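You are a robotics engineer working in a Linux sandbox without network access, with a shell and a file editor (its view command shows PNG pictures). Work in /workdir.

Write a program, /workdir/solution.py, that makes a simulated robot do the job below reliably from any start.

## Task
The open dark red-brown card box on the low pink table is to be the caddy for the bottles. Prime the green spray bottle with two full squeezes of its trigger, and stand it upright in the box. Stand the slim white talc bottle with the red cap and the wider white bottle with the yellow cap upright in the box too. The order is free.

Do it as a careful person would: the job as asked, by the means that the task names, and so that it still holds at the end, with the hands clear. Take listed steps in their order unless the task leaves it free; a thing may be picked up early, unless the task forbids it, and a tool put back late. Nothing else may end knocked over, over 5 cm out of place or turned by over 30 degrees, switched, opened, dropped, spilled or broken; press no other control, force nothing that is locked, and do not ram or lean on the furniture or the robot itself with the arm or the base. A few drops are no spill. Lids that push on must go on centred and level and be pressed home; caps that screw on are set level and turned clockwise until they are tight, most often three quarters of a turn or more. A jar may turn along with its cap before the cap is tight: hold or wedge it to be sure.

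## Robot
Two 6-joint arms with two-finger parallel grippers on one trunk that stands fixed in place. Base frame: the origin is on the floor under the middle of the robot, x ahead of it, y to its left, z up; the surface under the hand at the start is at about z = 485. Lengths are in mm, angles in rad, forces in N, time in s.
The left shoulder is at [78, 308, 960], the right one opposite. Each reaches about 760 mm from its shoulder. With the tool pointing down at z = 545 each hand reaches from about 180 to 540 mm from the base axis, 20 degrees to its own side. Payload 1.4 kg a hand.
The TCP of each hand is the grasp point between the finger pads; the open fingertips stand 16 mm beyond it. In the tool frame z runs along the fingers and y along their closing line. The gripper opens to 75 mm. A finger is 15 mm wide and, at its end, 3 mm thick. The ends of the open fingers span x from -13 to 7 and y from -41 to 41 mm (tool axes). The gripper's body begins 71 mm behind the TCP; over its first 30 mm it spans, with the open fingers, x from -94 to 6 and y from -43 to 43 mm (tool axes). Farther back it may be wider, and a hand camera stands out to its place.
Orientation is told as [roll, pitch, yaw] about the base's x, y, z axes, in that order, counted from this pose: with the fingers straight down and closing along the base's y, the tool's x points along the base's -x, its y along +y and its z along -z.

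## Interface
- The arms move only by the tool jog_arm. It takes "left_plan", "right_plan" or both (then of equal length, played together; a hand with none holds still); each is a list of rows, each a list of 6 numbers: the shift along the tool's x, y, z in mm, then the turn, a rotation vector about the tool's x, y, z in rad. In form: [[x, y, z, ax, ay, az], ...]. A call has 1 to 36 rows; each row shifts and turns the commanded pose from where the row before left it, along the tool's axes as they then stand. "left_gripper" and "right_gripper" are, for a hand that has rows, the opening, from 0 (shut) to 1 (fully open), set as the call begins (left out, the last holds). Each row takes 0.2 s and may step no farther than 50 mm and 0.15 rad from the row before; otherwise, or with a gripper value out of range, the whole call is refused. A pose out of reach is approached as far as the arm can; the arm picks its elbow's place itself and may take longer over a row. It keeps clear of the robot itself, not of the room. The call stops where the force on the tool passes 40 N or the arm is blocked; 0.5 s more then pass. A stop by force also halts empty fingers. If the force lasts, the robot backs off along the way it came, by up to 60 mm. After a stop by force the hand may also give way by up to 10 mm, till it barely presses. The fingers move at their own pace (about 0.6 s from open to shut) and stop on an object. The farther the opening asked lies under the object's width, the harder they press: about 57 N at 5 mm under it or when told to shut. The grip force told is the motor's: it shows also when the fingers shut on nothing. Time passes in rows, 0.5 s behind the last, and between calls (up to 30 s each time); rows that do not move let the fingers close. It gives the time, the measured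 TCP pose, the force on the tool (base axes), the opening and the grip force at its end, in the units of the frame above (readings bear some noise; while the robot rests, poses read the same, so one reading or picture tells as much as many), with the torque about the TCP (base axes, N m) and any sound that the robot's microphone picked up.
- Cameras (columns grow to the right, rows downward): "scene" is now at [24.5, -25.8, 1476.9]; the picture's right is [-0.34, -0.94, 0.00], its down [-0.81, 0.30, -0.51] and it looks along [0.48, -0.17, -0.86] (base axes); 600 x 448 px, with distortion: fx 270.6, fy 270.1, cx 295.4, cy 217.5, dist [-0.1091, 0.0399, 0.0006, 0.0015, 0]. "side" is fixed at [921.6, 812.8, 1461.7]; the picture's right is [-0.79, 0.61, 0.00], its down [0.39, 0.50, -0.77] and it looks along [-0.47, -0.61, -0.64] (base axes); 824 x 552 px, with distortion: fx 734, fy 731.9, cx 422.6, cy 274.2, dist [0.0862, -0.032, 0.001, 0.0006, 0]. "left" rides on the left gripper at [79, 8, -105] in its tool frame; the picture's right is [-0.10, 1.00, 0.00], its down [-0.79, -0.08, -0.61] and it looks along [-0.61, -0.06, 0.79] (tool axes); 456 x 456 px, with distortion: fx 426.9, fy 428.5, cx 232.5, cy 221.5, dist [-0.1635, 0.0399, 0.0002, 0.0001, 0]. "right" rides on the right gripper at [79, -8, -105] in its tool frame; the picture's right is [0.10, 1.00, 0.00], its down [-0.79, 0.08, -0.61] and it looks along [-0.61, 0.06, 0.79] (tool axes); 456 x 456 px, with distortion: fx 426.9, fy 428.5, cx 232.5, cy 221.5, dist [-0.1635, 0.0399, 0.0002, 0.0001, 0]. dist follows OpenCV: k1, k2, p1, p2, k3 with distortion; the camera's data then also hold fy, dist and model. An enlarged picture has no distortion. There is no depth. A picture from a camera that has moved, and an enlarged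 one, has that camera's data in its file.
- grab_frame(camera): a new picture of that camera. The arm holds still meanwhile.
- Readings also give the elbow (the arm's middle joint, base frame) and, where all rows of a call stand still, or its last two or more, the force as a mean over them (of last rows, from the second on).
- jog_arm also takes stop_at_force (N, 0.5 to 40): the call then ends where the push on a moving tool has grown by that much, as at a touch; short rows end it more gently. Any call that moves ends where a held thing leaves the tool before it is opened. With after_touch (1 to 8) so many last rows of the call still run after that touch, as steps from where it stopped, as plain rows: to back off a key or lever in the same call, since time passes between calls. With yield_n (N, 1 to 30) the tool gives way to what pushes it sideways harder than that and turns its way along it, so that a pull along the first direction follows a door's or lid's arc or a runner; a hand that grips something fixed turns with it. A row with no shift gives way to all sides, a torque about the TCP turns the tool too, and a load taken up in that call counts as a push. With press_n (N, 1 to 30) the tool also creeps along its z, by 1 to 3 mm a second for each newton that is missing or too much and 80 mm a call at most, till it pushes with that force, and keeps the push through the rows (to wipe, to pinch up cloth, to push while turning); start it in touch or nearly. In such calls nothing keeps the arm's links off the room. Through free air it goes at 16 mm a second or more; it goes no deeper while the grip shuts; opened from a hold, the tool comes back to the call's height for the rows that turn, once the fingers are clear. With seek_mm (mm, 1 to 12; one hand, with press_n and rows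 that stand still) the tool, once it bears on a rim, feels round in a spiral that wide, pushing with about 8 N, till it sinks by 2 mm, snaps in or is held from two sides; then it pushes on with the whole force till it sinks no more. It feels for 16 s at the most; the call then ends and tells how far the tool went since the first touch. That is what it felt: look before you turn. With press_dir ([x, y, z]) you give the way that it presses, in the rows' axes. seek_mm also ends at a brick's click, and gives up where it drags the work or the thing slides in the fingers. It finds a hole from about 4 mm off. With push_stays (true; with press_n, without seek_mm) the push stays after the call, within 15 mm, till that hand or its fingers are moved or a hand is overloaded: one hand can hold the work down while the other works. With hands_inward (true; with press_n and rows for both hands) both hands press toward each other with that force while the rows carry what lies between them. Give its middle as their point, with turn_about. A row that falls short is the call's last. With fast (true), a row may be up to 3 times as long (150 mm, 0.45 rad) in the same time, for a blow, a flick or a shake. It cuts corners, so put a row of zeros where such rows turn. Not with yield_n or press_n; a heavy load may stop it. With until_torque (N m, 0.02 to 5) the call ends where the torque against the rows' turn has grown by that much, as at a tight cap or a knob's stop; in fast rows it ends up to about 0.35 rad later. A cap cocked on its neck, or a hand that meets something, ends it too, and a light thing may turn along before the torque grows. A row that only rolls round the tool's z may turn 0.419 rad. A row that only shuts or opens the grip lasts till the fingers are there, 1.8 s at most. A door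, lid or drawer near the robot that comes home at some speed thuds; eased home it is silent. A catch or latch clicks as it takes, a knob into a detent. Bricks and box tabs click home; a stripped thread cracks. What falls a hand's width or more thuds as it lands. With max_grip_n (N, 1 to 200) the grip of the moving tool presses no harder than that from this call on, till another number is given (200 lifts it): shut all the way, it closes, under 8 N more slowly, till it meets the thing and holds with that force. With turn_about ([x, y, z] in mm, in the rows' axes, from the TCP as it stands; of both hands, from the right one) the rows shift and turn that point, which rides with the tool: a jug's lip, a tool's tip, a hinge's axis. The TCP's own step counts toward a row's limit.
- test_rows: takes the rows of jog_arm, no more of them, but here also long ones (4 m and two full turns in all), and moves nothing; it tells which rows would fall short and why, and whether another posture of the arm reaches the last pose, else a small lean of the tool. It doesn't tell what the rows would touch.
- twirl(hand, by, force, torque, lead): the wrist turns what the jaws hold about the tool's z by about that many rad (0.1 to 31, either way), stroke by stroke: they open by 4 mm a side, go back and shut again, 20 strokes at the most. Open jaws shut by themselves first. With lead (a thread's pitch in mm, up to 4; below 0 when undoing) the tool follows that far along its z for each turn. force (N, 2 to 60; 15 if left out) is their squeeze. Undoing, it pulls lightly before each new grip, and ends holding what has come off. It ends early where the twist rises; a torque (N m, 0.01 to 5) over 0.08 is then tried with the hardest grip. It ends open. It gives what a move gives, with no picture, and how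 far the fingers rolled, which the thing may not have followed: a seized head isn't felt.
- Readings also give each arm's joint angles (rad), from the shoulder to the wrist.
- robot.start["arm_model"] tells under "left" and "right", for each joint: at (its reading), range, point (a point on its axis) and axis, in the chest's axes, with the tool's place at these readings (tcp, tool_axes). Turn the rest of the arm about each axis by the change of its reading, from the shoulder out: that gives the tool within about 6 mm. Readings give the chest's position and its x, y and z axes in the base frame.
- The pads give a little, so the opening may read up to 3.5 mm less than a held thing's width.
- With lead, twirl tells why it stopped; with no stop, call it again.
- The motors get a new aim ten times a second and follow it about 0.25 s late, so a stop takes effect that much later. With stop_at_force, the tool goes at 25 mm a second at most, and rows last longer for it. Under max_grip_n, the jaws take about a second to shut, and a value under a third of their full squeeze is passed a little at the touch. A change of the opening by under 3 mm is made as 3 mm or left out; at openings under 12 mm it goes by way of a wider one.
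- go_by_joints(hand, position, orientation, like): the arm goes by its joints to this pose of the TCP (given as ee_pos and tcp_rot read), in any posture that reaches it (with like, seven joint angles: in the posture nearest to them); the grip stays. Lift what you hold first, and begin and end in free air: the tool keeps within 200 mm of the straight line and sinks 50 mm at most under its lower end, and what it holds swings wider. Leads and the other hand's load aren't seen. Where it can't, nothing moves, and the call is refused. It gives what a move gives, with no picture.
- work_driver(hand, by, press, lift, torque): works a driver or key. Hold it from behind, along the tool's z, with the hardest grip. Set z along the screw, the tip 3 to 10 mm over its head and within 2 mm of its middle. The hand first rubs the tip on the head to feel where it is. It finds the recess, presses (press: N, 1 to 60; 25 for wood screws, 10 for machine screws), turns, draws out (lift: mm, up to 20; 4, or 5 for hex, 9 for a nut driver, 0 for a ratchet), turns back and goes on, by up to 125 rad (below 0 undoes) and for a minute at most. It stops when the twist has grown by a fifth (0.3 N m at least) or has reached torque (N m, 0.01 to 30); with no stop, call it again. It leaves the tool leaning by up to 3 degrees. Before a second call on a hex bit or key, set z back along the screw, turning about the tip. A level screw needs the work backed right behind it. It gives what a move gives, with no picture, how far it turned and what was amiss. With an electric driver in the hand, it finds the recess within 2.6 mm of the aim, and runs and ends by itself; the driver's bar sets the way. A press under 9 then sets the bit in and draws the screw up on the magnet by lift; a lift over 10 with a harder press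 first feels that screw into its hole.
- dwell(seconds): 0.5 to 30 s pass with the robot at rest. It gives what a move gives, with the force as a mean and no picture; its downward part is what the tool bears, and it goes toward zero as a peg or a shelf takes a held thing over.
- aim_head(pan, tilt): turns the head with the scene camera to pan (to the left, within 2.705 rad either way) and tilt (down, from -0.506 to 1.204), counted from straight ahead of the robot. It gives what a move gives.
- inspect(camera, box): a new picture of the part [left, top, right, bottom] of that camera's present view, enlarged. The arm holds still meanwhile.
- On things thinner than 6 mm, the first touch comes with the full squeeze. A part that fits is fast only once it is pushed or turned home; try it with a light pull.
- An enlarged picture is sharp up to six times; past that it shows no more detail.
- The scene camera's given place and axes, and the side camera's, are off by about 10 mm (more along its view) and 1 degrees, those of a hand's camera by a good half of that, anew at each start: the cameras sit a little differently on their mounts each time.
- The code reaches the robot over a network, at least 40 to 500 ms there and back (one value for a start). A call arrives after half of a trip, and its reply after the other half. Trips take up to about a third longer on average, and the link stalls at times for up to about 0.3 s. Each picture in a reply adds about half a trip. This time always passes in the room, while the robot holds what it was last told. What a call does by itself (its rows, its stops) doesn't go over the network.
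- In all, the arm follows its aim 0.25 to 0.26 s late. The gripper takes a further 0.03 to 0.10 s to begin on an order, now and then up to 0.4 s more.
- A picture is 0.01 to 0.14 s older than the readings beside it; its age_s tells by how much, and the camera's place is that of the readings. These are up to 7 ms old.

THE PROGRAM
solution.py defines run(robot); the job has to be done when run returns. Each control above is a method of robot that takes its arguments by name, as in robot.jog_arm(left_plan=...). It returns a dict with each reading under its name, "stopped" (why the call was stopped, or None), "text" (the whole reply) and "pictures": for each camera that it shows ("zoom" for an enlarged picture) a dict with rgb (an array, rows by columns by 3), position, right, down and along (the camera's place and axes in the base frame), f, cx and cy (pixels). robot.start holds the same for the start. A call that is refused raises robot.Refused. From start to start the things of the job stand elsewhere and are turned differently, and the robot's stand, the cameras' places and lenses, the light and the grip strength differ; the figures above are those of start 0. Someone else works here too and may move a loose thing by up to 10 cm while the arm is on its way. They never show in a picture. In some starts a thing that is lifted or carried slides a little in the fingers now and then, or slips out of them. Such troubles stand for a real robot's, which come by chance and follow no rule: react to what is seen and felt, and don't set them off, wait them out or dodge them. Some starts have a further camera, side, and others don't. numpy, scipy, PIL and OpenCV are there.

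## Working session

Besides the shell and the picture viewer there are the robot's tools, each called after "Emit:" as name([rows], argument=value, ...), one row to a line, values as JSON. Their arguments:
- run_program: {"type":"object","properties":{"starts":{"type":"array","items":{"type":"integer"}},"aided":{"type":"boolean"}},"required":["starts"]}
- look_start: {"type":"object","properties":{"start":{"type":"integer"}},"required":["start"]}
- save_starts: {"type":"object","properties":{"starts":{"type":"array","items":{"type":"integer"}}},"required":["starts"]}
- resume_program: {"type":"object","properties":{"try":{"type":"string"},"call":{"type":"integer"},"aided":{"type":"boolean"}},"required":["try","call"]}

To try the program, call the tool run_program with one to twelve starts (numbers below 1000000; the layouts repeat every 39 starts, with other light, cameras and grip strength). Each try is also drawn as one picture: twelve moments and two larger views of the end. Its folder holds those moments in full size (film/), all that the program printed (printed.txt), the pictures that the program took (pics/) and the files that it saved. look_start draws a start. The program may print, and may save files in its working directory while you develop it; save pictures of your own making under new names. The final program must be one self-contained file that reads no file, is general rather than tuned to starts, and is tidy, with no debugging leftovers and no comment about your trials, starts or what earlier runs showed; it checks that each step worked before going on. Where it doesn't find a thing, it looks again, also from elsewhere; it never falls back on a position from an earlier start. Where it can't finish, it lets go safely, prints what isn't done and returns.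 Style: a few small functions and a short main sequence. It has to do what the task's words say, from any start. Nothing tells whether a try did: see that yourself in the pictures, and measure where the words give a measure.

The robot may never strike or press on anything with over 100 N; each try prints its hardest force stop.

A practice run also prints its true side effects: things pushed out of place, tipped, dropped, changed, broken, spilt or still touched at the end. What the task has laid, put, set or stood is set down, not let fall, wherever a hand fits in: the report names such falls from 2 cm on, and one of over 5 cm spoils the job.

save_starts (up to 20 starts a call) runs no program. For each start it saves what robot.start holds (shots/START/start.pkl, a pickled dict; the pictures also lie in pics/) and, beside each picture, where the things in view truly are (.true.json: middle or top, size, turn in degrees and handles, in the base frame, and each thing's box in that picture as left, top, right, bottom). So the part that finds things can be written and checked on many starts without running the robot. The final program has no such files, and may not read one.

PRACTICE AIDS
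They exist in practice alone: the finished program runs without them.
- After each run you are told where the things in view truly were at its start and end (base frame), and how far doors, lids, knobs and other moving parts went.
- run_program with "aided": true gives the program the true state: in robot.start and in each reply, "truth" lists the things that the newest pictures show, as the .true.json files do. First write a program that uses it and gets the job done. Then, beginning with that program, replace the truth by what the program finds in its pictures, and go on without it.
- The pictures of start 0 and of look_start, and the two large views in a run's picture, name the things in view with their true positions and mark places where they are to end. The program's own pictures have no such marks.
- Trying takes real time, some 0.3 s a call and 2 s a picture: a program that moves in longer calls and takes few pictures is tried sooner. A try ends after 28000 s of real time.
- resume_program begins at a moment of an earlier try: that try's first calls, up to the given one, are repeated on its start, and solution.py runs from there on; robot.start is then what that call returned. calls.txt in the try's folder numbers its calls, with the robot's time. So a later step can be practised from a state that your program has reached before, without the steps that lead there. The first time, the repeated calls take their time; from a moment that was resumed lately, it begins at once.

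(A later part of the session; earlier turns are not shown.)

```bash
cd /workdir; cat src/vis.py src/hand.py
```

```text
def rings(*levels):
    """Corner points of a round convex part, from (height, radius) or (height, half length, half width)."""
    a = np.linspace(0, 2 * np.pi, 24, endpoint=False)
    return np.vstack([np.c_[r[0] * np.cos(a), r[-1] * np.sin(a), z + 0 * a] for z, *r in levels])


def slab(half_width, *outline):
    return np.array([[x, y, z] for x, z in outline for y in (-half_width, half_width)], float)


SHAPES = {
    "talc": {"red": [rings((90, 15), (108.5, 15), (110, 13.5))]},
    "wide": {"yellow": [rings((118, 14), (134, 14), (136, 12))]},
    "box": {"maroon": [slab(82.5, (-75, 0), (75, 0), (75, 50), (-75, 50))]},
    "flask": {"salmon": [rings((0, 33), (202, 33))]},
    "spray": {"green": [rings((0, 37, 23), (4, 40.5, 26), (78, 40.5, 26), (95, 36, 24), (138, 13.3, 13.3)),
                        rings((138, 13.3), (161, 13.3))],
              "orange": [rings((161, 16.3), (180, 16.3)), rings((180, 10.5), (192, 10.5)),
                         slab(6, (-41, 201), (-32, 199), (-38.5, 175), (-46, 176)),
                         slab(6, (-46, 176), (-38.5, 175), (-38, 155), (-43.5, 155)),
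                         slab(7, (-57.5, 206), (-43.5, 206), (-43.5, 220), (-57.5, 220))]},
}
SPRAY_HEAD = [slab(11, (-43.5, 202), (-17, 197), (-17, 225), (-43.5, 225)), slab(11, (-17, 197), (15, 189), (15, 225), (-17, 225)),
              slab(11, (15, 189), (35, 181), (40.5, 186), (36, 212), (22, 225), (15, 225))]
TITLES = {"talc": "talc bottle", "wide": "wide bottle", "spray": "spray bottle", "box": "box"}
YAW_SEEDS = {"box": np.radians(np.arange(0, 180, 15)), "spray": np.radians(np.arange(0, 360, 15))}
LEAST_MATCH = {"talc": 0.3, "wide": 0.3, "spray": 0.12, "box": 0.2, "flask": 0.2}
FINGER = np.array([[-26, 37.5, -10], [-15.5, 37.5, 3], [-4.3, 37.5, 14], [5.5, 37.5, 14.5], [5.5, 39, 15],
                   [5.5, 40.4, 15], [5.5, 42.8, 1], [5.5, 45.2, -11], [5.5, 49, -20]])


def centre_of(T, name):
    return apply(T, list(SHAPES[name].values())[-1][0]).mean(0)


def edge_points(rgb, mask):
    """Points of the mask's outer rim, moved to the nearest sharp edge of the picture."""
    rims = [c[:, 0] for c in cv2.findContours(mask, cv2.RETR_EXTERNAL, cv2.CHAIN_APPROX_NONE)[0] if len(c) > 12]
    if not rims:
        return np.zeros((0, 2))
    points = np.vstack(rims)
    points = points[::1 + len(points) // 300]
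    points = points[np.all((points > 3) & (points < np.array(mask.shape[::-1]) - 4), 1)]
    if not len(points):
        return np.zeros((0, 2))
    soft = cv2.GaussianBlur(mask.astype(np.float32), (0, 0), 2)
    normal = -np.stack([cv2.Sobel(soft, -1, 1, 0), cv2.Sobel(soft, -1, 0, 1)], -1)[points[:, 1], points[:, 0]]
    normal /= norm(normal, axis=1, keepdims=True) + 1e-6
    steps = np.arange(-2.5, 3.6, 0.5)
    line = (points[:, None] + steps[:, None] * normal[:, None]).astype(np.float32)
    samples = cv2.remap(rgb.astype(np.float32), line[..., 0], line[..., 1], cv2.INTER_LINEAR)
    change = norm(samples[:, 2:] - samples[:, :-2], axis=2) ** 4 + 1e-6
    return points + normal * ((change @ steps[1:-1]) / change.sum(1))[:, None]


def outline(view, T, part):
    corners = view.project(apply(T, part))
    return corners[cv2.convexHull(corners.astype(np.float32), returnPoints=False)[:, 0]]


def silhouette(view, T, parts):
    mask = np.zeros(view.rgb.shape[:2], np.uint8)
    for part in parts:
        cv2.fillConvexPoly(mask, outline(view, T, part).round().astype(np.int32), 1)
    return mask


def paint(view, name, T):
    """For each of the thing's colours, where it should show."""
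    colours = list(SHAPES[name])
    parts = [(part, index + 1) for index, colour in enumerate(colours) for part in SHAPES[name][colour]]
    parts += [(part, 0) for part in SPRAY_HEAD if name == "spray"]
    labels = np.zeros(view.rgb.shape[:2], np.uint8)
    for part, label in sorted(parts, key=lambda entry: -norm(apply(T, entry[0]).mean(0) - view.pose[:3, 3])):
        cv2.fillConvexPoly(labels, outline(view, T, part).round().astype(np.int32), label)
    return {colour: (labels == index + 1).astype(np.uint8) for index, colour in enumerate(colours)}


def outside(view, T, parts, points):
    """How many pixels each point lies outside the parts' joint outline."""
    distances = []
    for part in parts:
        corners = outline(view, T, part)
        side = np.roll(corners, -1, 0) - corners
        normal = side[:, ::-1] * [1, -1] / (norm(side, axis=1, keepdims=True) + 1e-9)
        distances.append((points @ normal.T - dot(corners, normal)).max(1))
    return np.min(distances, 0)


def align(view, name, T, reach):
    """How well the thing's colours match at the best shift across the view (mm at most), and that shift."""
    depth = view.depth(centre_of(T, name))
    pad = int(np.clip(reach * view.K[0, 0] / max(depth, 50) / 2, 1, 110))
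    score = np.zeros((2 * pad + 1,) * 2, np.float32)
    for colour, inside in paint(view, name, T).items():
        inside = inside[::2, ::2]
        template = (2.0 * inside - grow(inside, 3)) / np.sqrt(inside.sum() + 10)
        score += cv2.matchTemplate(np.pad(view.masks[colour][::2, ::2], pad).astype(np.float32),
                                   template.astype(np.float32), cv2.TM_CCORR)
    away = np.linspace(-1, 1, 2 * pad + 1) ** 2
    _, best, _, where = cv2.minMaxLoc(score * (1 - 0.15 * (away + away[:, None])))
    return best, view.pose[:3, :2] @ (2.0 * (np.array(where) - pad)) * depth / view.K[0, 0]


def fit(view, name, T, spread, shift):
    """Move the thing until its outline lies on the rims of its colours; spread is the covariance of that move.

    Gives the pose, the move (shift and turn about the thing's centre), its covariance and how well it all matches.
    """
    shape, centre = SHAPES[name], centre_of(T, name)
    x, nudges = np.r_[shift, 0, 0, 0], np.diag([0.2, 0.2, 0.2, 0.002, 0.002, 0.002])
    scale = view.K[0, 0] / max(view.depth(centre), 50)

    def moved(x):
        return pose(centre + x[:3], turn(x[3:])) @ pose(-centre) @ T

    def errors(x):
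        return np.concatenate([outside(view, moved(x), shape[c], rims[c]) for c in shape])

    for slack, tolerances in ((12 * scale + 3, (16, 8, 4)), (3 * scale + 3, (4, 2, 1.2))):
        rims = {}
        for colour, inside in paint(view, name, moved(x)).items():
            near = cv2.distanceTransform(1 - inside, cv2.DIST_L2, 3)
            usable = (near < slack) & (grow(silhouette(view, moved(x), shape[colour]) - inside, 3) == 0)
            points = edge_points(view.rgb, view.masks[colour] * (near < slack + 4))
            rims[colour] = points[usable[tuple(points.astype(int).T[::-1])]]
        if sum(map(len, rims.values())) < 12:
            return T, x, spread, 0.0
        for tolerance in np.repeat(tolerances, 3):
            e = errors(x)
            J = np.stack([(errors(x + d) - e) / d.sum() for d in nudges], 1)
            w = np.where(e > 0, 1 / (1 + (e / tolerance) ** 2), 1 / (1 + (e / tolerance) ** 2) ** 2) * 30 / len(e)
            information = J.T @ (J * w[:, None]) + inv(spread)
            x = x - np.linalg.solve(information, J.T @ (w * e) + np.linalg.solve(spread, x))
    return moved(x), x, inv(information), match(view, name, moved(x))


def match(view, name, T):
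    """The share of the thing's outline that shows its colour just inside and not just outside."""
    hits = total = 0
    for colour, inside in paint(view, name, T).items():
        rim, mask = inside & grow(1 - inside, 1), view.masks[colour]
        spill = grow(mask & (1 - grow(inside, 4)), 5)
        hits, total = hits + (rim & grow(mask & inside, 3) & (1 - spill)).sum(), total + rim.sum()
    return hits / max(total, 30)


def in_work_area(point):
    return 40 < point[0] < 800 and abs(point[1]) < 540


def detect(view, name):
    """The pose of the thing standing anywhere in the view, as far off as its size says, or None."""
    colour, parts = next(iter(SHAPES[name].items()))
    height, backdrop = parts[0][:, 2].mean(), view.masks["pale"] | view.masks["maroon"]
    count, labels = cv2.connectedComponents(grow(view.masks[colour], 3))
    found = [(None, LEAST_MATCH[name])]
    for label in range(1, count):
        pixels = np.argwhere((labels == label) & (view.masks[colour] > 0))[:, ::-1]
        place = view.at_height(pixels.mean(0), TABLE + height) - UP * height
        area = cv2.contourArea(outline(view, pose(place), parts[0]).astype(np.float32))
        if not (in_work_area(place) and max(20, 0.12 * area) < len(pixels) < 2 * area):
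            continue
        ray = (place - view.pose[:3, 3]) * 0.03
        spread = np.diag([50, 50, 1, 0.004, 0.004, 0.3 if name in YAW_SEEDS else 0.001]) ** 2
        spread[:3, :3] += np.outer(ray, ray)
        seeds = pose(place, about("z", YAW_SEEDS.get(name, [0])))
        for _, shift, T in sorted(((*align(view, name, T, 35), T) for T in seeds), key=lambda seed: -seed[0])[:5]:
            T, _, _, quality = fit(view, name, T, spread, shift)
            inside = silhouette(view, T, parts)
            if (backdrop * (grow(inside, 8) - inside)).sum() > 0.15 * (grow(inside, 8) - inside).sum():
                found.append((T, quality))
    return max(found, key=lambda candidate: candidate[1])[0]


def locate(view, name):
    """The thing's pose on the table, or None."""
    T = detect_posy(view) if name == "posy" else detect(view, name)
    if T is None or name == "posy":
        return T
    centre = centre_of(T, name)
    return resting(pose(view.at_height(view.project(centre), centre[2] - T[2, 3] + TABLE) - centre) @ T, name)


def resting(T, name):
    """The pose set level on the table, about the thing's middle."""
    level = pose(rotation=about("z", np.arctan2(T[1, 0], T[0, 0])))
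    return pose([*(centre_of(T, name) - centre_of(level, name))[:2], TABLE]) @ level


def detect_posy(view):
    """The pose of the densest patch of grey-green petals on the table, or None."""
    light = np.log(view.grey)
    busy = np.abs(light - cv2.GaussianBlur(light, (0, 0), 3)).clip(0, 0.25) * view.masks["leaf"]
    scale = view.K[0, 0] / (view.pose[2, 3] - TABLE - 165)
    density = cv2.GaussianBlur(busy, (0, 0), 35 * scale)
    for index in np.argsort(-density[::2, ::2], axis=None)[:3000]:
        row, column = 2 * np.array(np.unravel_index(index, density[::2, ::2].shape))
        if density[row, column] > 0.03 and in_work_area(view.at_height((column, row), TABLE + 165)):
            patch = np.argwhere(cv2.GaussianBlur(busy, (0, 0), 7 * scale) > 0.45 * density[row, column])
            row, column = patch[norm(patch - [row, column], axis=1) < 105 * scale].mean(0)
            return pose(view.at_height((column, row), TABLE + 165) - 165 * UP)
    return None


def finger_edges(view):
    """For each open finger, how well its outline shows at each shift from where the view expects it."""
    def slopes(image):
        image = cv2.GaussianBlur(image.astype(np.float32), (0, 0), 1)
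        return np.dstack([cv2.Sobel(image, -1, 1, 0), cv2.Sobel(image, -1, 0, 1)]).clip(-0.5, 0.5)

    maps = []
    for mirror in ([1, -1, 1], [1, 1, 1]):
        drawn = np.zeros(np.array(view.grey.shape) * 4, np.uint8)
        cv2.fillPoly(drawn, [(view.project(FINGER * mirror) * 4 + 1.5).round().astype(np.int32)], 255)
        drawn = cv2.resize(drawn, None, fx=0.25, fy=0.25, interpolation=cv2.INTER_AREA) / -255.0
        u, v = view.project(FINGER[4] * mirror).round().astype(int)
        template = slopes(drawn)[v - 8:v + 55, u - 45:u + 45]
        maps.append(cv2.matchTemplate(slopes(np.log(view.grey))[v - 58:v + 105, u - 95:u + 95], template, cv2.TM_CCORR))
    return np.array(maps)


def mount_correction(view, maps):
    """The move of the hand camera, in the tool's frame, that puts both fingertips where the maps show them."""
    tips = FINGER[4] * np.array([[1, -1, 1], [1, 1, 1]])
    both = sum(grow(scores, 6) for scores in maps)
    maps = maps * grow((both == both.max()).astype(np.uint8), 7)
    weights = np.maximum(maps - 0.9 * maps.max((1, 2), keepdims=True), 0)
    shifts = np.einsum("fvu,avu->fa", weights, np.indices(both.shape)[::-1]) / weights.sum((1, 2))[:, None] - 50
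    seen, origin = view.project(tips) + shifts, view.pose[:3, 3]

    def moved(x):
        return pose(origin + x[:3], turn(x[3:])) @ pose(-origin)

    def errors(x):
        return np.r_[(view.project(apply(inv(moved(x)), tips)) - seen).ravel(), x[:3] / 5, x[3:] / 0.008]

    return moved(least_squares(errors, np.zeros(6)).x)


# ---------------------------------------------------------------- one hand

ERROR_SPREAD = np.diag([0.015, 0.015, 0.02, 0.045, 0.045, 0.045, 15, 15, 5]) ** 2
ERROR_DRIFT = np.diag([0.002, 0.003, 0.004, 0.008, 0.008, 0.008, 1.5, 1.5, 1.5]) ** 2
BRISK, SLOW = 40, 14


class Hand:
    """One arm with its gripper and camera. Its error is six joint offsets and a shift, learnt from the pictures."""

    def __init__(self, robot, side):
        self.robot, self.side = robot, side
        self.reading, self.gap = read_pose(robot.start, side), robot.start[side + "_finger_gap"]
        self.error, self.doubt = np.zeros(9), ERROR_SPREAD
        self.camera = inv(self.reading) @ View(robot.start["pictures"][side]).pose
        self.finger_maps, self.mount = 0, np.eye(4)
        self.load, self.hold = None, None
        self.rest = pose([330, 1.4 * BASE[side][1], 920], TOOL_DOWN)

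    def joints(self, T):
        return inverse(self.side, pose(-self.error[6:]) @ T) - self.error[:6]

    def tool(self, q, change=0):
        error = self.error + change
        return pose(error[6:]) @ forward(self.side, q + error[:6])

    @property
    def q(self):
        return inverse(self.side, self.reading)

    @property
    def pose(self):
        return self.tool(self.q)

    def jog(self, rows, **options):
        for first in range(0, len(rows), 36):
            reply = self.robot.jog_arm(**{self.side + "_plan": np.array(rows)[first:first + 36].tolist()}, **options)
            self.reading, self.gap = read_pose(reply, self.side), reply[self.side + "_finger_gap"]
            if reply["stopped"]:
                raise Trouble(f"the {self.side} arm was stopped: {reply['stopped']}")

    def grip(self, gap, force=200):
        self.jog(np.zeros((7, 6)), max_grip_n=force, **{self.side + "_gripper": gap / 75})

    def line(self, A, B):
        """Joint angles along the straight way between two poses, as far as the joints go."""
        share = np.linspace(0, 1, 150)[:, None] * step_between(A, B)
        return self.joints(A @ pose(share[:, :3], turn(share[:, 3:]))).clip(LOW, HIGH)

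    def sweep(self, first, last):
        """Joint angles on an easy arc between two postures, with a held bottle kept from swinging over."""
        path = np.linspace(first, last, 150)
        if self.load is None:
            return path
        poses = self.tool(path)
        axis = (poses @ self.hold)[:, :3, 2]
        poses[:, :3, :3] = turn(np.cross(axis, np.linspace(axis[0], axis[-1], 150))) @ poses[:, :3, :3]
        return self.joints(poses).clip(LOW, HIGH)

    def carried(self):
        """The balls that cover the held bottle, in the tool's frame."""
        return np.c_[apply(self.hold, BALLS[self.load][:, :3]), BALLS[self.load][:, 3]] if self.load else ()

    def follow(self, path, pace):
        """Run along a path of joint angles, easing in and out, at up to pace mm a row."""
        poses = forward(self.side, np.vstack([self.q, path]))
        steps = step_between(poses[:-1], poses[1:])
        effort = np.r_[0, np.maximum(norm(steps[:, :3], axis=1), 330 * norm(steps[:, 3:], axis=1)).cumsum()] / pace
        eased = effort[-1] * (1 - np.cos(np.linspace(0, np.pi, int(1.6 * effort[-1]) + 2))) / 2
        poses = forward(self.side, np.stack([np.interp(eased, effort, q) for q in np.vstack([self.q, path]).T], 1))
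        self.jog(step_between(poses[:-1], poses[1:]))

    def slide(self, goal, within=2.0, pace=SLOW):
        """Go straight to the goal, then make up for what the soft joints fall short of it."""
        goal = self.tool(self.joints(goal).clip(LOW, HIGH))
        for _ in range(4):
            miss = step_between(self.pose, goal)
            if max(norm(miss[:3]), 100 * norm(miss[3:])) < within:
                break
            self.follow(self.line(self.pose, goal), pace)

    def lower(self, goal):
        """Sink in steps toward the goal until the hand follows no more, and give how far above the goal that was."""
        short = 0.0
        for count in range(40):
            height = self.pose[2, 3] - goal[2, 3]
            step = 12 if height > 24 else 4
            self.follow(self.line(self.pose, pose(UP * (height - step)) @ goal), SLOW)
            sunk = height - (self.pose[2, 3] - goal[2, 3])
            short = short + step - sunk if count and sunk < 0.6 * step else 0
            if short > 5 or height - sunk < -25:
                break
        return self.pose[2, 3] - goal[2, 3]

    def view(self):
        """A picture from the hand's camera, whose seat is checked against the open fingertips in it."""
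        view = View(self.robot.grab_frame(camera=self.side)["pictures"][self.side])
        self.reading, view.pose = view.pose @ inv(self.camera), self.camera
        if self.gap > 73:
            self.finger_maps = self.finger_maps + finger_edges(view)
            self.mount = mount_correction(view, self.finger_maps)
        view.pose = self.pose @ self.mount @ self.camera
        return view

    def sight(self, name, T, astray=5):
        """Look at a thing that is expected at T, learn the arm's error from it and give its pose."""
        view, centre, before = self.view(), centre_of(T, name), self.pose
        carried = inv(before) @ pose(centre)
        effect = np.stack([step_between(self.tool(self.q, change) @ carried, pose(centre)) / 1e-4
                           for change in 1e-4 * np.eye(9)], 1)
        doubt = self.doubt + ERROR_DRIFT
        lean = 0.003 if name == "box" else 0.02
        own = np.diag([astray, astray, 1.5, lean, lean, astray / 100 if name in YAW_SEEDS else 0.001]) ** 2
        spread = effect @ doubt @ effect.T + own
        T, move, left, quality = fit(view, name, T, spread, align(view, name, T, 90)[1])
        if quality < LEAST_MATCH[name] or move @ inv(spread) @ move > 30:
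            raise Trouble(f"the {self.side} hand doesn't see the {TITLES[name]} where it was")
        gain = doubt @ effect.T @ inv(spread)
        self.error, self.doubt = self.error + gain @ move, doubt - gain @ (spread - left) @ gain.T
        return resting(self.pose @ inv(before) @ T, name)
```

```bash
cd /workdir; cat src/plan.py
```

```text
# ---------------------------------------------------------------- choosing grasps, places and paths

# Upright prisms with rounded corners: middle x and z, half sizes, corner radius.
BULK = {
    "talc": [(0, 55, 0, 0, 55, 15)],
    "wide": [(0, 52, 0, 0, 52, 24), (0, 120, 0, 0, 16, 14)],
    "spray": [(0, 60, 14.5, 0, 60, 26), (-8, 170, 36, 0, 55, 14)],
    "box": [(0, 25, 74, 81.5, 25, 1)],
    "flask": [(0, 117, 0, 0, 117, 36)],
    "posy": [(0, 160, 0, 0, 42, 85), (0, 110, 0, 0, 110, 58)],
    "trunk": [(0, 860, 140, 410, 33, 10), (0, 420, 0, 0, 420, 80)],
    "shoulder": [(0, 130, 0, 0, 200, 75)],
    "other arm": [(-100, 200, 120, 0, 220, 110)],
}
# Balls (x, y, z, radius) that cover a shut finger, the rest of the hand, and each bottle below the fingers.
FINGER_BALLS = np.array([(0, 1.5, 10, 6), (-4, 1.5, -4, 8), (-2, 4, -24, 8), (-26, 3, -22, 8), (-4, 11, -48, 11),
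                         (-30, 10, -46, 12), (-58, 5, -48, 11), (-45, 8, -72, 16), (-10, 8, -72, 15)])
BODY_BALLS = np.array([(x, y, -86, 17) for x in (-79, -9) for y in (-28, 0, 28)] + [
    (-44, 0, -112, 40), (-44, 0, -166, 44), (15, 0, -128, 22), (52, 0, -125, 22), (88, 0, -116, 28)], float)
BALLS = {"talc": np.array([(0, 0, z, 15) for z in (12, 40, 66, 96)], float),
         "wide": np.array([(0, 0, z, 24) for z in (20, 50, 80)], float),
         "spray": np.array([(x, 0, z, 26) for z in (22, 66) for x in (-15, 15)] + [(0, 0, 125, 22), (-40, 0, 185, 20)], float)}
BOX_INSIDE, BOX_FLOOR, BOX_RIM = np.array([72.0, 79.5]), 4.0, 50.0
AMPLE = np.array([0.1, 0.1, 0.15, 0.06, 0.1, 0.1])
CAMERA = np.array([79.0, 0.0, -105.0])
STAND_OFF = 100
TOO_DEAR = 60

Grasp = namedtuple("Grasp", "pose away width opening cost")
Step = namedtuple("Step", "action name hand grasp place")


def distance_to(name, T, points):
    x, y, z = np.tensordot(T[:3, :3].T, points - T[:3, 3], (1, -1))
    return np.min([np.maximum(np.hypot(np.maximum(abs(x - mid_x) - half_x, 0), np.maximum(abs(y) - half_y, 0)) - radius,
                              abs(z - mid_z) - half_z) for mid_x, mid_z, half_x, half_y, half_z, radius in BULK[name]], 0)


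def penalty(margin, ample):
    """1 for an ample margin, growing steeply as it shrinks."""
    return (ample / np.maximum(margin, ample / 100)) ** 2


def grasps(height, width, opening, tilts, headings=(0,), x=0, short=0, slant=0, cost=0):
    """Ways to put the pads on a point of a thing, with the tool's pose told in the thing's frame."""
    return [Grasp(pose([x, 0, height], tool_axes(*np.radians([heading, tilt]))) @ pose([5, 0, -short]),
                  np.array([slant, 0, -1]), width, opening, cost + (abs(tilt - 18) / 60) ** 2) for heading in headings for tilt in tilts]


TILTS, LOW_TILTS, SIDE_TILTS = (-60, -45, -30, -15, 0, 15, 30, 40, 50, 60, 70), (30, 40, 50, 60, 70, 80), (-75, -55, 78, 90)
GRASPS = {
    "talc": grasps(86, 30, 58, TILTS) + grasps(99, 30, 58, LOW_TILTS, short=3, cost=2),
    "wide": grasps(79, 45, 75, TILTS) + grasps(126, 28, 58, LOW_TILTS, short=3, cost=2),
    "spray": grasps(210, 22, 75, TILTS, (0, 180), slant=0.6) + grasps(150, 28, 50, SIDE_TILTS, (90, -90), short=5, cost=2),
}
PINCHES = grasps(161, 62, 75, SIDE_TILTS, (90, -90), x=-14.5, short=7)
SPINS = {name: pose(rotation=about("z", np.radians(np.arange(0, 360, step))))
         for name, step in (("talc", 10), ("wide", 10), ("spray", 360))}


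class Layout:
    """The things on the table. It puts a cost on poses of the hands among them: the less room, the dearer."""

    def __init__(self, hands, things, spots):
        self.hands, self.things, self.spots = hands, things, np.array(spots)
        self.fence = ConvexHull([(0, 0), (100, 150), (100, -300), *spots]).equations

    def clearance(self, hand, q, opening, ignore=None, carried=()):
        """The least gap between the arm and the things, the robot itself or the unknown room round the table."""
        finger = FINGER_BALLS + [0, opening / 2, 0, 0]
        balls = np.array([*finger, *finger * [1, -1, 1, 1], *BODY_BALLS, *carried])
        elbow, wrist, _ = arm_joints(hand.side, q)
        forearm = wrist[:, None] + np.array([[0], [0.25], [0.5]]) * (elbow - wrist)[:, None]
        points = np.concatenate([apply(hand.tool(q), balls[:, :3]), forearm], 1)
        other = next(other for other in self.hands if other is not hand)
        solids = {**self.things, "trunk": np.eye(4), "shoulder": pose(BASE[hand.side]), "other arm": pose(other.rest[:3, 3])}
        inside = 125 - (points[..., :2] @ self.fence[:, :2].T + self.fence[:, 2]).max(-1)
        gaps = [points[..., 2] - TABLE, np.maximum(inside, points[..., 2] - TABLE - 320)]
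        gaps += [distance_to(name, T, points) for name, T in solids.items() if name != ignore]
        return (np.min(gaps, 0) - np.r_[balls[:, 3], 42, 38, 38]).min(-1)

    def cost(self, hand, stages, ignore=None, carried=(), ample=18):
        """The cost of the worst of some stages, each an array of poses with the fingers' opening there."""
        joints = [hand.joints(poses) for poses, _ in stages]
        strain = np.max([penalty(np.minimum(q - LOW, HIGH - q), AMPLE).max(-1) for q in joints], 0)
        crowding = np.zeros_like(strain)
        for q, (_, opening) in zip(joints, stages):
            able = strain + crowding < TOO_DEAR
            crowding[able] = np.maximum(crowding[able], penalty(self.clearance(hand, q[able], opening, ignore, carried), ample))
        return strain + crowding + 0.15 * (joints[0][..., 4:] ** 2).sum(-1)

    def grasp_cost(self, hand, name, grasp, poses):
        """The cost of coming to these poses along the fingers, and of rising from them with the bottle."""
        stages = [(poses @ pose(grasp.away * back), grasp.opening) for back in (0, STAND_OFF / 2, STAND_OFF)]
        return self.cost(hand, stages + [(pose(70 * UP) @ poses, grasp.width)], name)

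    def grasp_costs(self, name, places, choice):
        """By place, hand, grasp and the thing's spin about its axis."""
        spun = places[:, None] @ SPINS[name]
        return np.array([[self.grasp_cost(hand, name, grasp, spun @ grasp.pose) + grasp.cost for grasp in choice]
                         for hand in self.hands]).transpose(2, 0, 1, 3)

    def viewpoint(self, hand, point, lowest=0):
        """A pose from which the hand's camera sees the point well, past the fingers and what they hold."""
        heading, tilt, distance, aside = grid(np.radians(np.arange(0, 360, 15)), np.radians(np.arange(-30, 61, 10)),
                                              np.arange(280, 600, 50), (-0.27, 0.27) if hand.load else (0,))
        axes = tool_axes(heading, tilt)
        seen = CAMERA + distance[:, None] * (np.array([-0.42, 0, 0.9]) + np.outer(aside, [0, 1, 0]))
        poses = pose(point - (axes @ seen[..., None])[..., 0], axes)
        cost = self.cost(hand, [(poses, 75)], None, hand.carried(), 50) + (distance / 250) ** 2 + (tilt / 0.8) ** 2
        sight_line = point + np.linspace(0.25, 1, 12)[:, None, None] * (apply(poses, CAMERA[None])[:, 0] - point)
        for name, T in {**self.things, "trunk": np.eye(4)}.items():
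            cost += 4 * (1 - distance_to(name, T, sight_line).min(0) / 50).clip(0, 2) * (norm(T[:2, 3] - point[:2]) > 20)
        lean = np.arccos(np.clip((poses @ hand.hold)[:, 2, 2], -1, 1)) if hand.load else 0
        return poses[np.argmin(cost + 12 * lean ** 2 + np.maximum(lowest - poses[:, 2, 3], 0))]

    def way(self, hand, goal):
        """Paths of joint angles to the goal: up, across and down, no higher than there is need."""
        start, ways = hand.pose, []
        for level in np.arange(min(start[2, 3], goal[2, 3]), 980, 30):
            above_start, above_goal = (pose(UP * max(level - T[2, 3], 0)) @ T for T in (start, goal))
            rise, sink = hand.line(start, above_start), hand.line(above_goal, goal)
            paths = rise, hand.sweep(rise[-1], sink[0]), sink
            room = np.array([self.clearance(hand, path[::4], 75, None, hand.carried()).min() for path in paths])
            ways.append((penalty(room, np.array([12, 40, 12])).clip(0, [30, 1e4, 30]).sum() + level / 100, paths))
        return min(ways, key=lambda way: way[0])[1]

    def gaps(self, name, places, ignore):
        """The least gap between a bottle at each of the places and the other things."""
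        points = apply(places, BALLS[name][:, :3])
        gaps = [distance_to(other, T, points) - BALLS[name][:, 3] for other, T in self.things.items() if other not in ignore]
        return np.min(gaps, (0, 2), initial=500) if gaps else np.full(len(places), 500)

    def slots(self, name, last):
        """Places in the box and their costs; all but the last bottle keep near the walls."""
        radius = BALLS[name][0, 3]
        x, y, yaw = grid(*np.outer(BOX_INSIDE - radius - 14, np.linspace(-1, 1, 9 if name == "spray" else 5)),
                         np.radians(np.arange(0, 360, 22.5 if name == "spray" else 360)))
        places = pose(np.c_[x, y, BOX_FLOOR + 0 * x], about("z", yaw))
        walls = (BOX_INSIDE - np.abs(apply(places, BALLS[name][:2, :3])[..., :2])).min(1) - radius
        places = self.things["box"] @ places
        cost = penalty(walls.min(1), 18) + penalty(self.gaps(name, places, [name, "box"]), 18)
        cost += 0 if last else walls.sum(1) / 12
        return places[cost < 12], cost[cost < 12]

    def stations(self, name):
        """Free places on the table, between where things stood, at which a bottle can be taken anew."""
        fence = ConvexHull(self.spots, qhull_options="QJ").equations
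        x, y, yaw = grid(*(np.arange(low, high, 45) for low, high in zip(self.spots.min(0), self.spots.max(0))),
                         np.radians(np.arange(0, 360, 30 if name == "spray" else 360)))
        places = pose(np.c_[x, y, TABLE + 0 * x], about("z", yaw))
        places = places[((np.c_[x, y] @ fence[:, :2].T + fence[:, 2]).max(1) < -5) & (x > 290)]
        cost = penalty(self.gaps(name, places, [name]), 35)
        return places[cost < 4], cost[cost < 4]

    def step(self, action, name, choice, costs, place=None):
        hand, index, spin = np.unravel_index(np.argmin(costs), costs.shape)
        grasp = choice[index]._replace(pose=SPINS[name][spin] @ choice[index].pose)
        return Step(action, name, self.hands[hand], grasp, place)

    def ways_in(self, name, last, to_prime):
        """The cheapest ways to get a bottle to some different slots: cost, slot and first step."""
        T, choice = self.things[name][None], GRASPS[name]
        slots, slot_cost = self.slots(name, last)
        take = self.grasp_costs(name, T, choice)[0]
        put = self.grasp_costs(name, slots, choice).min(-1) + slot_cost[:, None, None]
        pinch = self.grasp_costs(name, T, PINCHES)[0] if to_prime else np.zeros(1)
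        direct = total = (take.min(-1) + put).min((1, 2)) + pinch.min()
        if direct.min(initial=np.inf) > 18:
            stations, cost = self.stations(name)
            pinch_there = self.grasp_costs(name, stations, PINCHES).min((1, 2, 3)) if to_prime else 0 * cost
            leave = self.grasp_costs(name, stations, choice).min(-1)
            cost = cost + (take.min(-1) + leave).min((1, 2)) + np.minimum(pinch_there, pinch.min() + 1) + 4
            relay = cost + (leave + put[:, None]).min((2, 3))
            total = np.minimum(direct, relay.min(1, initial=np.inf))
        ways = []
        for slot in np.argsort(total):
            if total[slot] < TOO_DEAR and all(norm(slots[slot, :2, 3] - way[1][:2, 3]) > 45 for way in ways):
                via = np.argmin(relay[slot]) if total[slot] < direct[slot] else None
                if to_prime and (via is None or pinch.min() + 1 < pinch_there[via]):
                    step = self.step("prime", name, PINCHES, pinch)
                elif via is None:
                    step = self.step("stow", name, choice, take + put[slot, ..., None], inv(self.things["box"]) @ slots[slot])
                else:
                    step = self.step("shift", name, choice, take + leave[via, ..., None], stations[via])
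                ways.append((total[slot], slots[slot], step))
        return ways[:1 if last else 4]

    def plan(self, names, to_prime, bound=np.inf):
        """The cost of a good order and arrangement for the bottles that are left, and its first step."""
        best = (min(bound, 2 * TOO_DEAR * len(names)), None)
        for name in names:
            others = [other for other in names if other != name]
            for cost, slot, step in self.ways_in(name, not others, to_prime and name == "spray"):
                if cost + 3 * len(others) < best[0]:
                    after = Layout(self.hands, {**self.things, name: slot}, self.spots)
                    cost += after.plan(others, to_prime, best[0] - cost)[0]
                    best = (cost, step) if cost < best[0] - 1e-6 else best
                if best[1] and best[0] < 14 * len(names):
                    return best
        return best
```

```bash
cd /workdir; cat src/job.py src/debug.py src/exp.py
```

```text
# ---------------------------------------------------------------- the job

BOTTLES = ("wide", "talc", "spray")
SQUEEZES = 2
SEARCH_POINTS = [(230, -170), (140, -290), (240, 40), (380, -320), (300, 250), (500, -100), (550, 250)]


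class Job:
    def __init__(self, robot):
        self.robot, self.hands = robot, [Hand(robot, side) for side in BASE]
        self.things, self.spots, self.squeezes, self.head_error = {}, [], 0, None

    @property
    def layout(self):
        return Layout(self.hands, self.things, self.spots)

    def travel(self, hand, goal):
        for path in self.layout.way(hand, goal):
            if np.ptp(path, axis=0).max() > 0.01:
                hand.follow(path, BRISK)
                hand.slide(hand.tool(path[-1]), within=6)

    def park(self, but=None):
        for hand in self.hands:
            if hand is not but and norm(step_between(hand.pose, hand.rest)[:3]) > 50:
                self.travel(hand, hand.rest)

    def look_at(self, hand, name):
        self.travel(hand, self.layout.viewpoint(hand, centre_of(self.things[name], name)))
        self.things[name] = hand.sight(name, self.things[name])

    def overview(self):
        camera = self.robot.start["pictures"]["scene"]
        middle, half = np.array([camera["cx"], camera["cy"]]), camera["f"] * np.array([0.66, 0.49])
        box = np.r_[np.maximum(middle - half, 0), np.minimum(middle + half, camera["rgb"].shape[1::-1])]
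        view = View(self.robot.inspect(camera="scene", box=box.astype(int).tolist())["pictures"]["zoom"])
        if self.head_error is None and (T := detect(view, "box")) is not None:
            self.head_error = (TABLE - T[2, 3]) / view.pose[2, 2]
        view.pose = view.pose @ pose([0, 0, self.head_error or 0])
        return view

    def note(self, view, names):
        for name in names:
            T = locate(view, name)
            if T is not None:
                self.things[name] = T
                self.spots.append(T[:2, 3])

    def survey(self):
        self.park()
        first = not self.things
        self.robot.aim_head(pan=0, tilt=1.15)
        self.note(self.overview(), ("box", "posy") + BOTTLES)
        for hand in self.hands:
            if hand.doubt is ERROR_SPREAD:
                self.look_at(hand, "box")
                self.park()
        for x, y in SEARCH_POINTS:
            missing = [name for name in SHAPES if name not in self.things and (name != "flask" or first)]
            if not missing:
                break
            hand = self.hands[y < 100]
            self.park(but=hand)
            self.travel(hand, self.layout.viewpoint(hand, np.array([x, y, TABLE + 60]), TABLE + 350))
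            self.note(hand.view(), missing)
        self.park()

    def left_over(self):
        return [name for name in BOTTLES if name not in self.things or "box" not in self.things
                or np.any(np.abs((inv(self.things["box"]) @ self.things[name])[:2, 3]) > BOX_INSIDE)]

    def close_in(self, hand, name, grasp):
        """Bring the open fingers round the thing, looking at it on the way."""
        self.look_at(hand, name)
        self.travel(hand, self.things[name] @ grasp.pose @ pose(grasp.away * STAND_OFF))
        for back in (45, 0):
            self.things[name] = hand.sight(name, self.things[name])
            if back:
                hand.grip(grasp.opening)
            hand.slide(self.things[name] @ grasp.pose @ pose(grasp.away * back), within=1.5)

    def back_out(self, hand):
        hand.slide(hand.pose @ pose([0, 0, -STAND_OFF]), within=8)
        hand.grip(75)

    def prime(self, step):
        hand = step.hand
        self.close_in(hand, "spray", step.grasp)
        while self.squeezes < SQUEEZES:
            hand.grip(0)
            pressed = hand.gap
            hand.grip(75)
            if not 40 < pressed < 55:
                raise Trouble(f"the trigger wasn't pressed home: the fingers stopped {pressed:.0f} mm apart")
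            self.squeezes += 1
        self.back_out(hand)

    def pick(self, hand, name, grasp):
        self.close_in(hand, name, grasp)
        hand.grip(0)
        if abs(hand.gap - grasp.width) > 6:
            raise Trouble(f"the fingers didn't get the {TITLES[name]}")
        hand.load, hand.hold = name, inv(grasp.pose)
        hand.origin, hand.opening = self.things.pop(name), grasp.opening
        hand.slide(pose(70 * UP) @ hand.pose, within=8)

    def put(self, hand, place):
        name = hand.load
        self.travel(hand, pose(75 * UP) @ place @ inv(hand.hold))
        hand.slide(pose(75 * UP) @ place @ inv(hand.hold))
        if not -15 < hand.lower(place @ inv(hand.hold)) < 25:
            raise Trouble(f"the {TITLES[name]} didn't come down where it should")
        hand.grip(hand.opening)
        hand.load, self.things[name] = None, place
        self.back_out(hand)

    def move(self, step):
        hand, name = step.hand, step.name
        self.pick(hand, name, step.grasp)
        if step.action == "stow":
            self.look_at(hand, "box")
        places = (self.things["box"] @ step.place if step.action == "stow" else step.place) @ SPINS[name]
        costs = self.layout.grasp_cost(hand, name, step.grasp, places @ step.grasp.pose)
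        if costs.min() > TOO_DEAR:
            raise Trouble(f"there is no room to put the {TITLES[name]} down")
        self.put(hand, places[np.argmin(costs)])

    def recover(self):
        for hand in self.hands:
            if hand.load and hand.gap > 12:
                hand.slide(pose(70 * UP) @ hand.pose, within=8)
                self.put(hand, hand.origin)
            elif hand.pose[2, 3] < TABLE + 300:
                hand.load = None
                hand.grip(75)
                self.back_out(hand)
            hand.load = None


def run(robot):
    job = Job(robot)
    for _ in range(10):
        try:
            job.survey()
            left = job.left_over()
            if not left:
                return
            step = job.layout.plan(left, job.squeezes < SQUEEZES)[1]
            if step is None:
                break
            (job.prime if step.action == "prime" else job.move)(step)
        except Trouble as trouble:
            print(trouble)
            job.recover()
    job.park()
    print("not done:", job.left_over())


# ======== development only
import pickle,time
np.set_printoptions(suppress=True,linewidth=200,precision=1)
_N={'talc':'talc bottle','wide':'micellar water bottle','box':'keepsake box','spray':'water spray bottle','flask':'vacuum flask','posy':'white silk posy'}
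class _D: n=0;truth={};t=0;pics=[];calls=0;last=None;trig=None
def _log(*a): open('log.txt','a').write('%4d %5.0f '%(_D.calls,_D.t)+' '.join(str(x) for x in a)+'\n')
def _draw(v,items,tag):
    im=(255*(v.rgb/255.)**.75).astype(np.uint8)
    for n,T,c in items:
        if n in SHAPES:
            for parts in SHAPES[n].values():
                for p in parts: cv2.polylines(im,[(outline(v,T,p)*16).round().clip(-1e6,1e6).astype(np.int32)],True,c,1,cv2.LINE_AA,4)
        else: cv2.polylines(im,[(outline(v,T,rings((165,80)))*16).round().astype(np.int32)],True,c,1,cv2.LINE_AA,4)
    _D.n+=1;cv2.putText(im,'%d %s'%(_D.n,tag),(4,16),0,.5,(255,255,0),1)
    cv2.imwrite('v%02d.jpg'%_D.n,im[...,::-1])
class _Robot:
    def __init__(s,r): s.r=r;s.start=r.start;s.Refused=r.Refused
    def __getattr__(s,k):
        def f(**a):
            r=getattr(s.r,k)(**a);_D.calls+=1;_D.t=r.get('t',_D.t) or _D.t
            if k=='jog_arm': _D.last=r
            for t in r.get('truth') or []: _D.truth[t['name']]=t
            if r.get('stopped'): _log('STOPPED',r['text'][:400])
            elif 'thud' in r['text'] or 'short' in r['text'] or 'sound' in r['text']: _log('TEXT',[l for l in r['text'].split('\n') if 'thud' in l or 'short' in l or 'sound' in l])
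            if r.get('pictures'): _D.pic=list(r['pictures'].values())[0]
            return r
        return f
def _wrap(cls,name):
    def deco(g):
        f=getattr(cls,name);setattr(cls,name,lambda *a,**k:g(f,*a,**k))
    return deco
_fit=fit
def fit(view,name,T,spread,shift):
    out=_fit(view,name,T,spread,shift);_D.fit=(view,name,T,spread,out);return out
def _err(n,T):
    t=_D.truth.get(_N[n])
    if not t: return ''
    c=(T@pose([-8.3,0,0]) if n=='spray' else T)[:2,3]
    return 'err %s'%(c-t['centre'][:2])+(' yaw %.0f'%((np.degrees(np.arctan2(T[1,0],T[0,0]))-t['yaw']+90)%180-90) if n in YAW_SEEDS else '')
@_wrap(Hand,'sight')
def _(f,h,name,T,*a,**k):
    try: R=f(h,name,T,*a,**k);return R
    except Trouble: R=T;raise
    finally:
        v,n,T0,S,(T1,x,c,q)=_D.fit
        _draw(v,[(name,T0,(255,0,255)),(name,T1,(0,255,255))],'%s %s q%.2f'%(h.side,name,q))
        pickle.dump((_D.pic,v.pose,name,T0,S,h.gap,h.load),open('s%02d.pkl'%_D.n,'wb'))
        _log(' sight',_D.n,h.side[0],name,'q %.2f m %.1f'%(q,x@inv(S)@x),x[:3],np.degrees(x[3:]),'mount',(h.mount@h.camera-h.camera)[:3,3],'E',np.degrees(h.error[:6]),h.error[6:],_err(name,R))
@_wrap(Job,'note')
def _(f,j,view,names):
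    old=dict(j.things);f(j,view,names)
    new={n:T for n,T in j.things.items() if old.get(n) is not T}
    _draw(view,[(n,T,(0,255,255)) for n,T in new.items()],'note')
    pickle.dump((_D.pic,view.pose,dict(_D.truth)),open('n%02d.pkl'%_D.n,'wb'))
    _log('note',_D.n,*['|%s %s %s'%(n,T[:2,3].round(),_err(n,T)) for n,T in new.items()],'MISSING' if len(new)<len(names) else '',[n for n in names if n not in new])
def _desc(h,T):
    return '%s t%.0f h%.0f z%.0f'%(h.side[0],np.degrees(np.arctan2(-T[2,0],-T[2,2])),np.degrees((np.arctan2(-T[0,1],T[1,1])-np.arctan2(*(T[:3,3]-BASE[h.side])[1::-1])+np.pi)%(2*np.pi)-np.pi),T[2,3]-TABLE)
@_wrap(Job,'close_in')
def _(f,j,h,name,g):
    _log('CLOSE IN',name,_desc(h,j.things[name]@g.pose));f(j,h,name,g)
    _log(' at',step_between(j.things[name]@g.pose,h.pose)[:3]);_draw(h.view(),[(name,j.things[name],(0,255,255))],'at')
@_wrap(Hand,'grip')
def _(f,h,gap,*a,**k):
    f(h,gap,*a,**k)
    if gap==0:
        v=View(h.robot.grab_frame(camera=h.side)['pictures'][h.side]);_draw(v,[],'shut %.1f'%h.gap)
        _log(' grip',h.gap,_D.last[h.side+'_gripper_force'],'trig',_D.truth.get('water spray bottle trigger',{}).get('now'))
@_wrap(Hand,'lower')
def _(f,h,goal,*a,**k):
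    _draw(h.view(),[],'hover');tr=[];fo=h.follow
    def g(*a): fo(*a);tr.append('%.1f/%.0f'%(h.pose[2,3]-goal[2,3],_D.last[h.side+'_wrist_force'][2]))
    h.follow=g
    try: r=f(h,goal,*a,**k)
    finally: del h.follow;_log(' lower',_desc(h,goal),*tr,'xy',(h.pose-goal)[:2,3],'gap',h.gap)
    _draw(h.view(),[],'down');return r
@_wrap(Job,'back_out')
def _(f,j,h):
    f(j,h);_draw(h.view(),[(n,T,(0,255,255)) for n,T in j.things.items()],'out')
@_wrap(Job,'recover')
def _(f,j):
    import sys
    _log('TROUBLE',sys.exc_info()[1]);f(j)
_run=run
def run(robot):
    _run(_Robot(robot));_log('END')

def run(robot):
    robot=_Robot(robot);j=Job(robot);j.survey()
    def tr():
        t=_D.truth['water spray bottle'];return np.array(t['centre']+[t['yaw']])
    for dz,roll,force in ((0,0,25),(0,.14,25),(-6,0,25),(5,0,25),(0,-.14,25)):
        j.note(j.overview(),['spray'])
        L=j.layout;c=L.grasp_costs('spray',j.things['spray'][None],PINCHES)[0];st=L.step('prime','spray',PINCHES,c)
        h=st.hand;g=st.grasp._replace(pose=pose([0,0,dz])@st.grasp.pose)
        j.close_in(h,'spray',g);a=tr();at=h.pose
        ax=j.things['spray'][:3,1]
        def rolled(r): return pose(at[:3,3],turn(-ax*r)@at[:3,:3])
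        gaps=[]
        for gap,r in ((63,0),(56,.45),(50,.8),(0,1)):
            h.jog([step_between(rolled(gaps[-1][1]*roll if gaps else 0),rolled(r*roll))/3]*3+[np.zeros(6)]*2,max_grip_n=force,**{h.side+'_gripper':gap/75});gaps.append((h.gap,r))
        _draw(h.view(),[],'shut');b=tr();tg=_D.truth['water spray bottle trigger']['now']
        last=1
        for gap,r in ((54,.55),(62,0),(75,0)):
            h.jog([step_between(rolled(last*roll),rolled(r*roll))/3]*3+[np.zeros(6)]*1,**{h.side+'_gripper':gap/75});last=r
        _draw(h.view(),[],'open');c=tr()
        j.back_out(h);d=tr()
        print(_desc(h,at),dz,roll,[g for g,_ in gaps],tg,b-a,c-a,d-a,_D.n)
        j.park()
```

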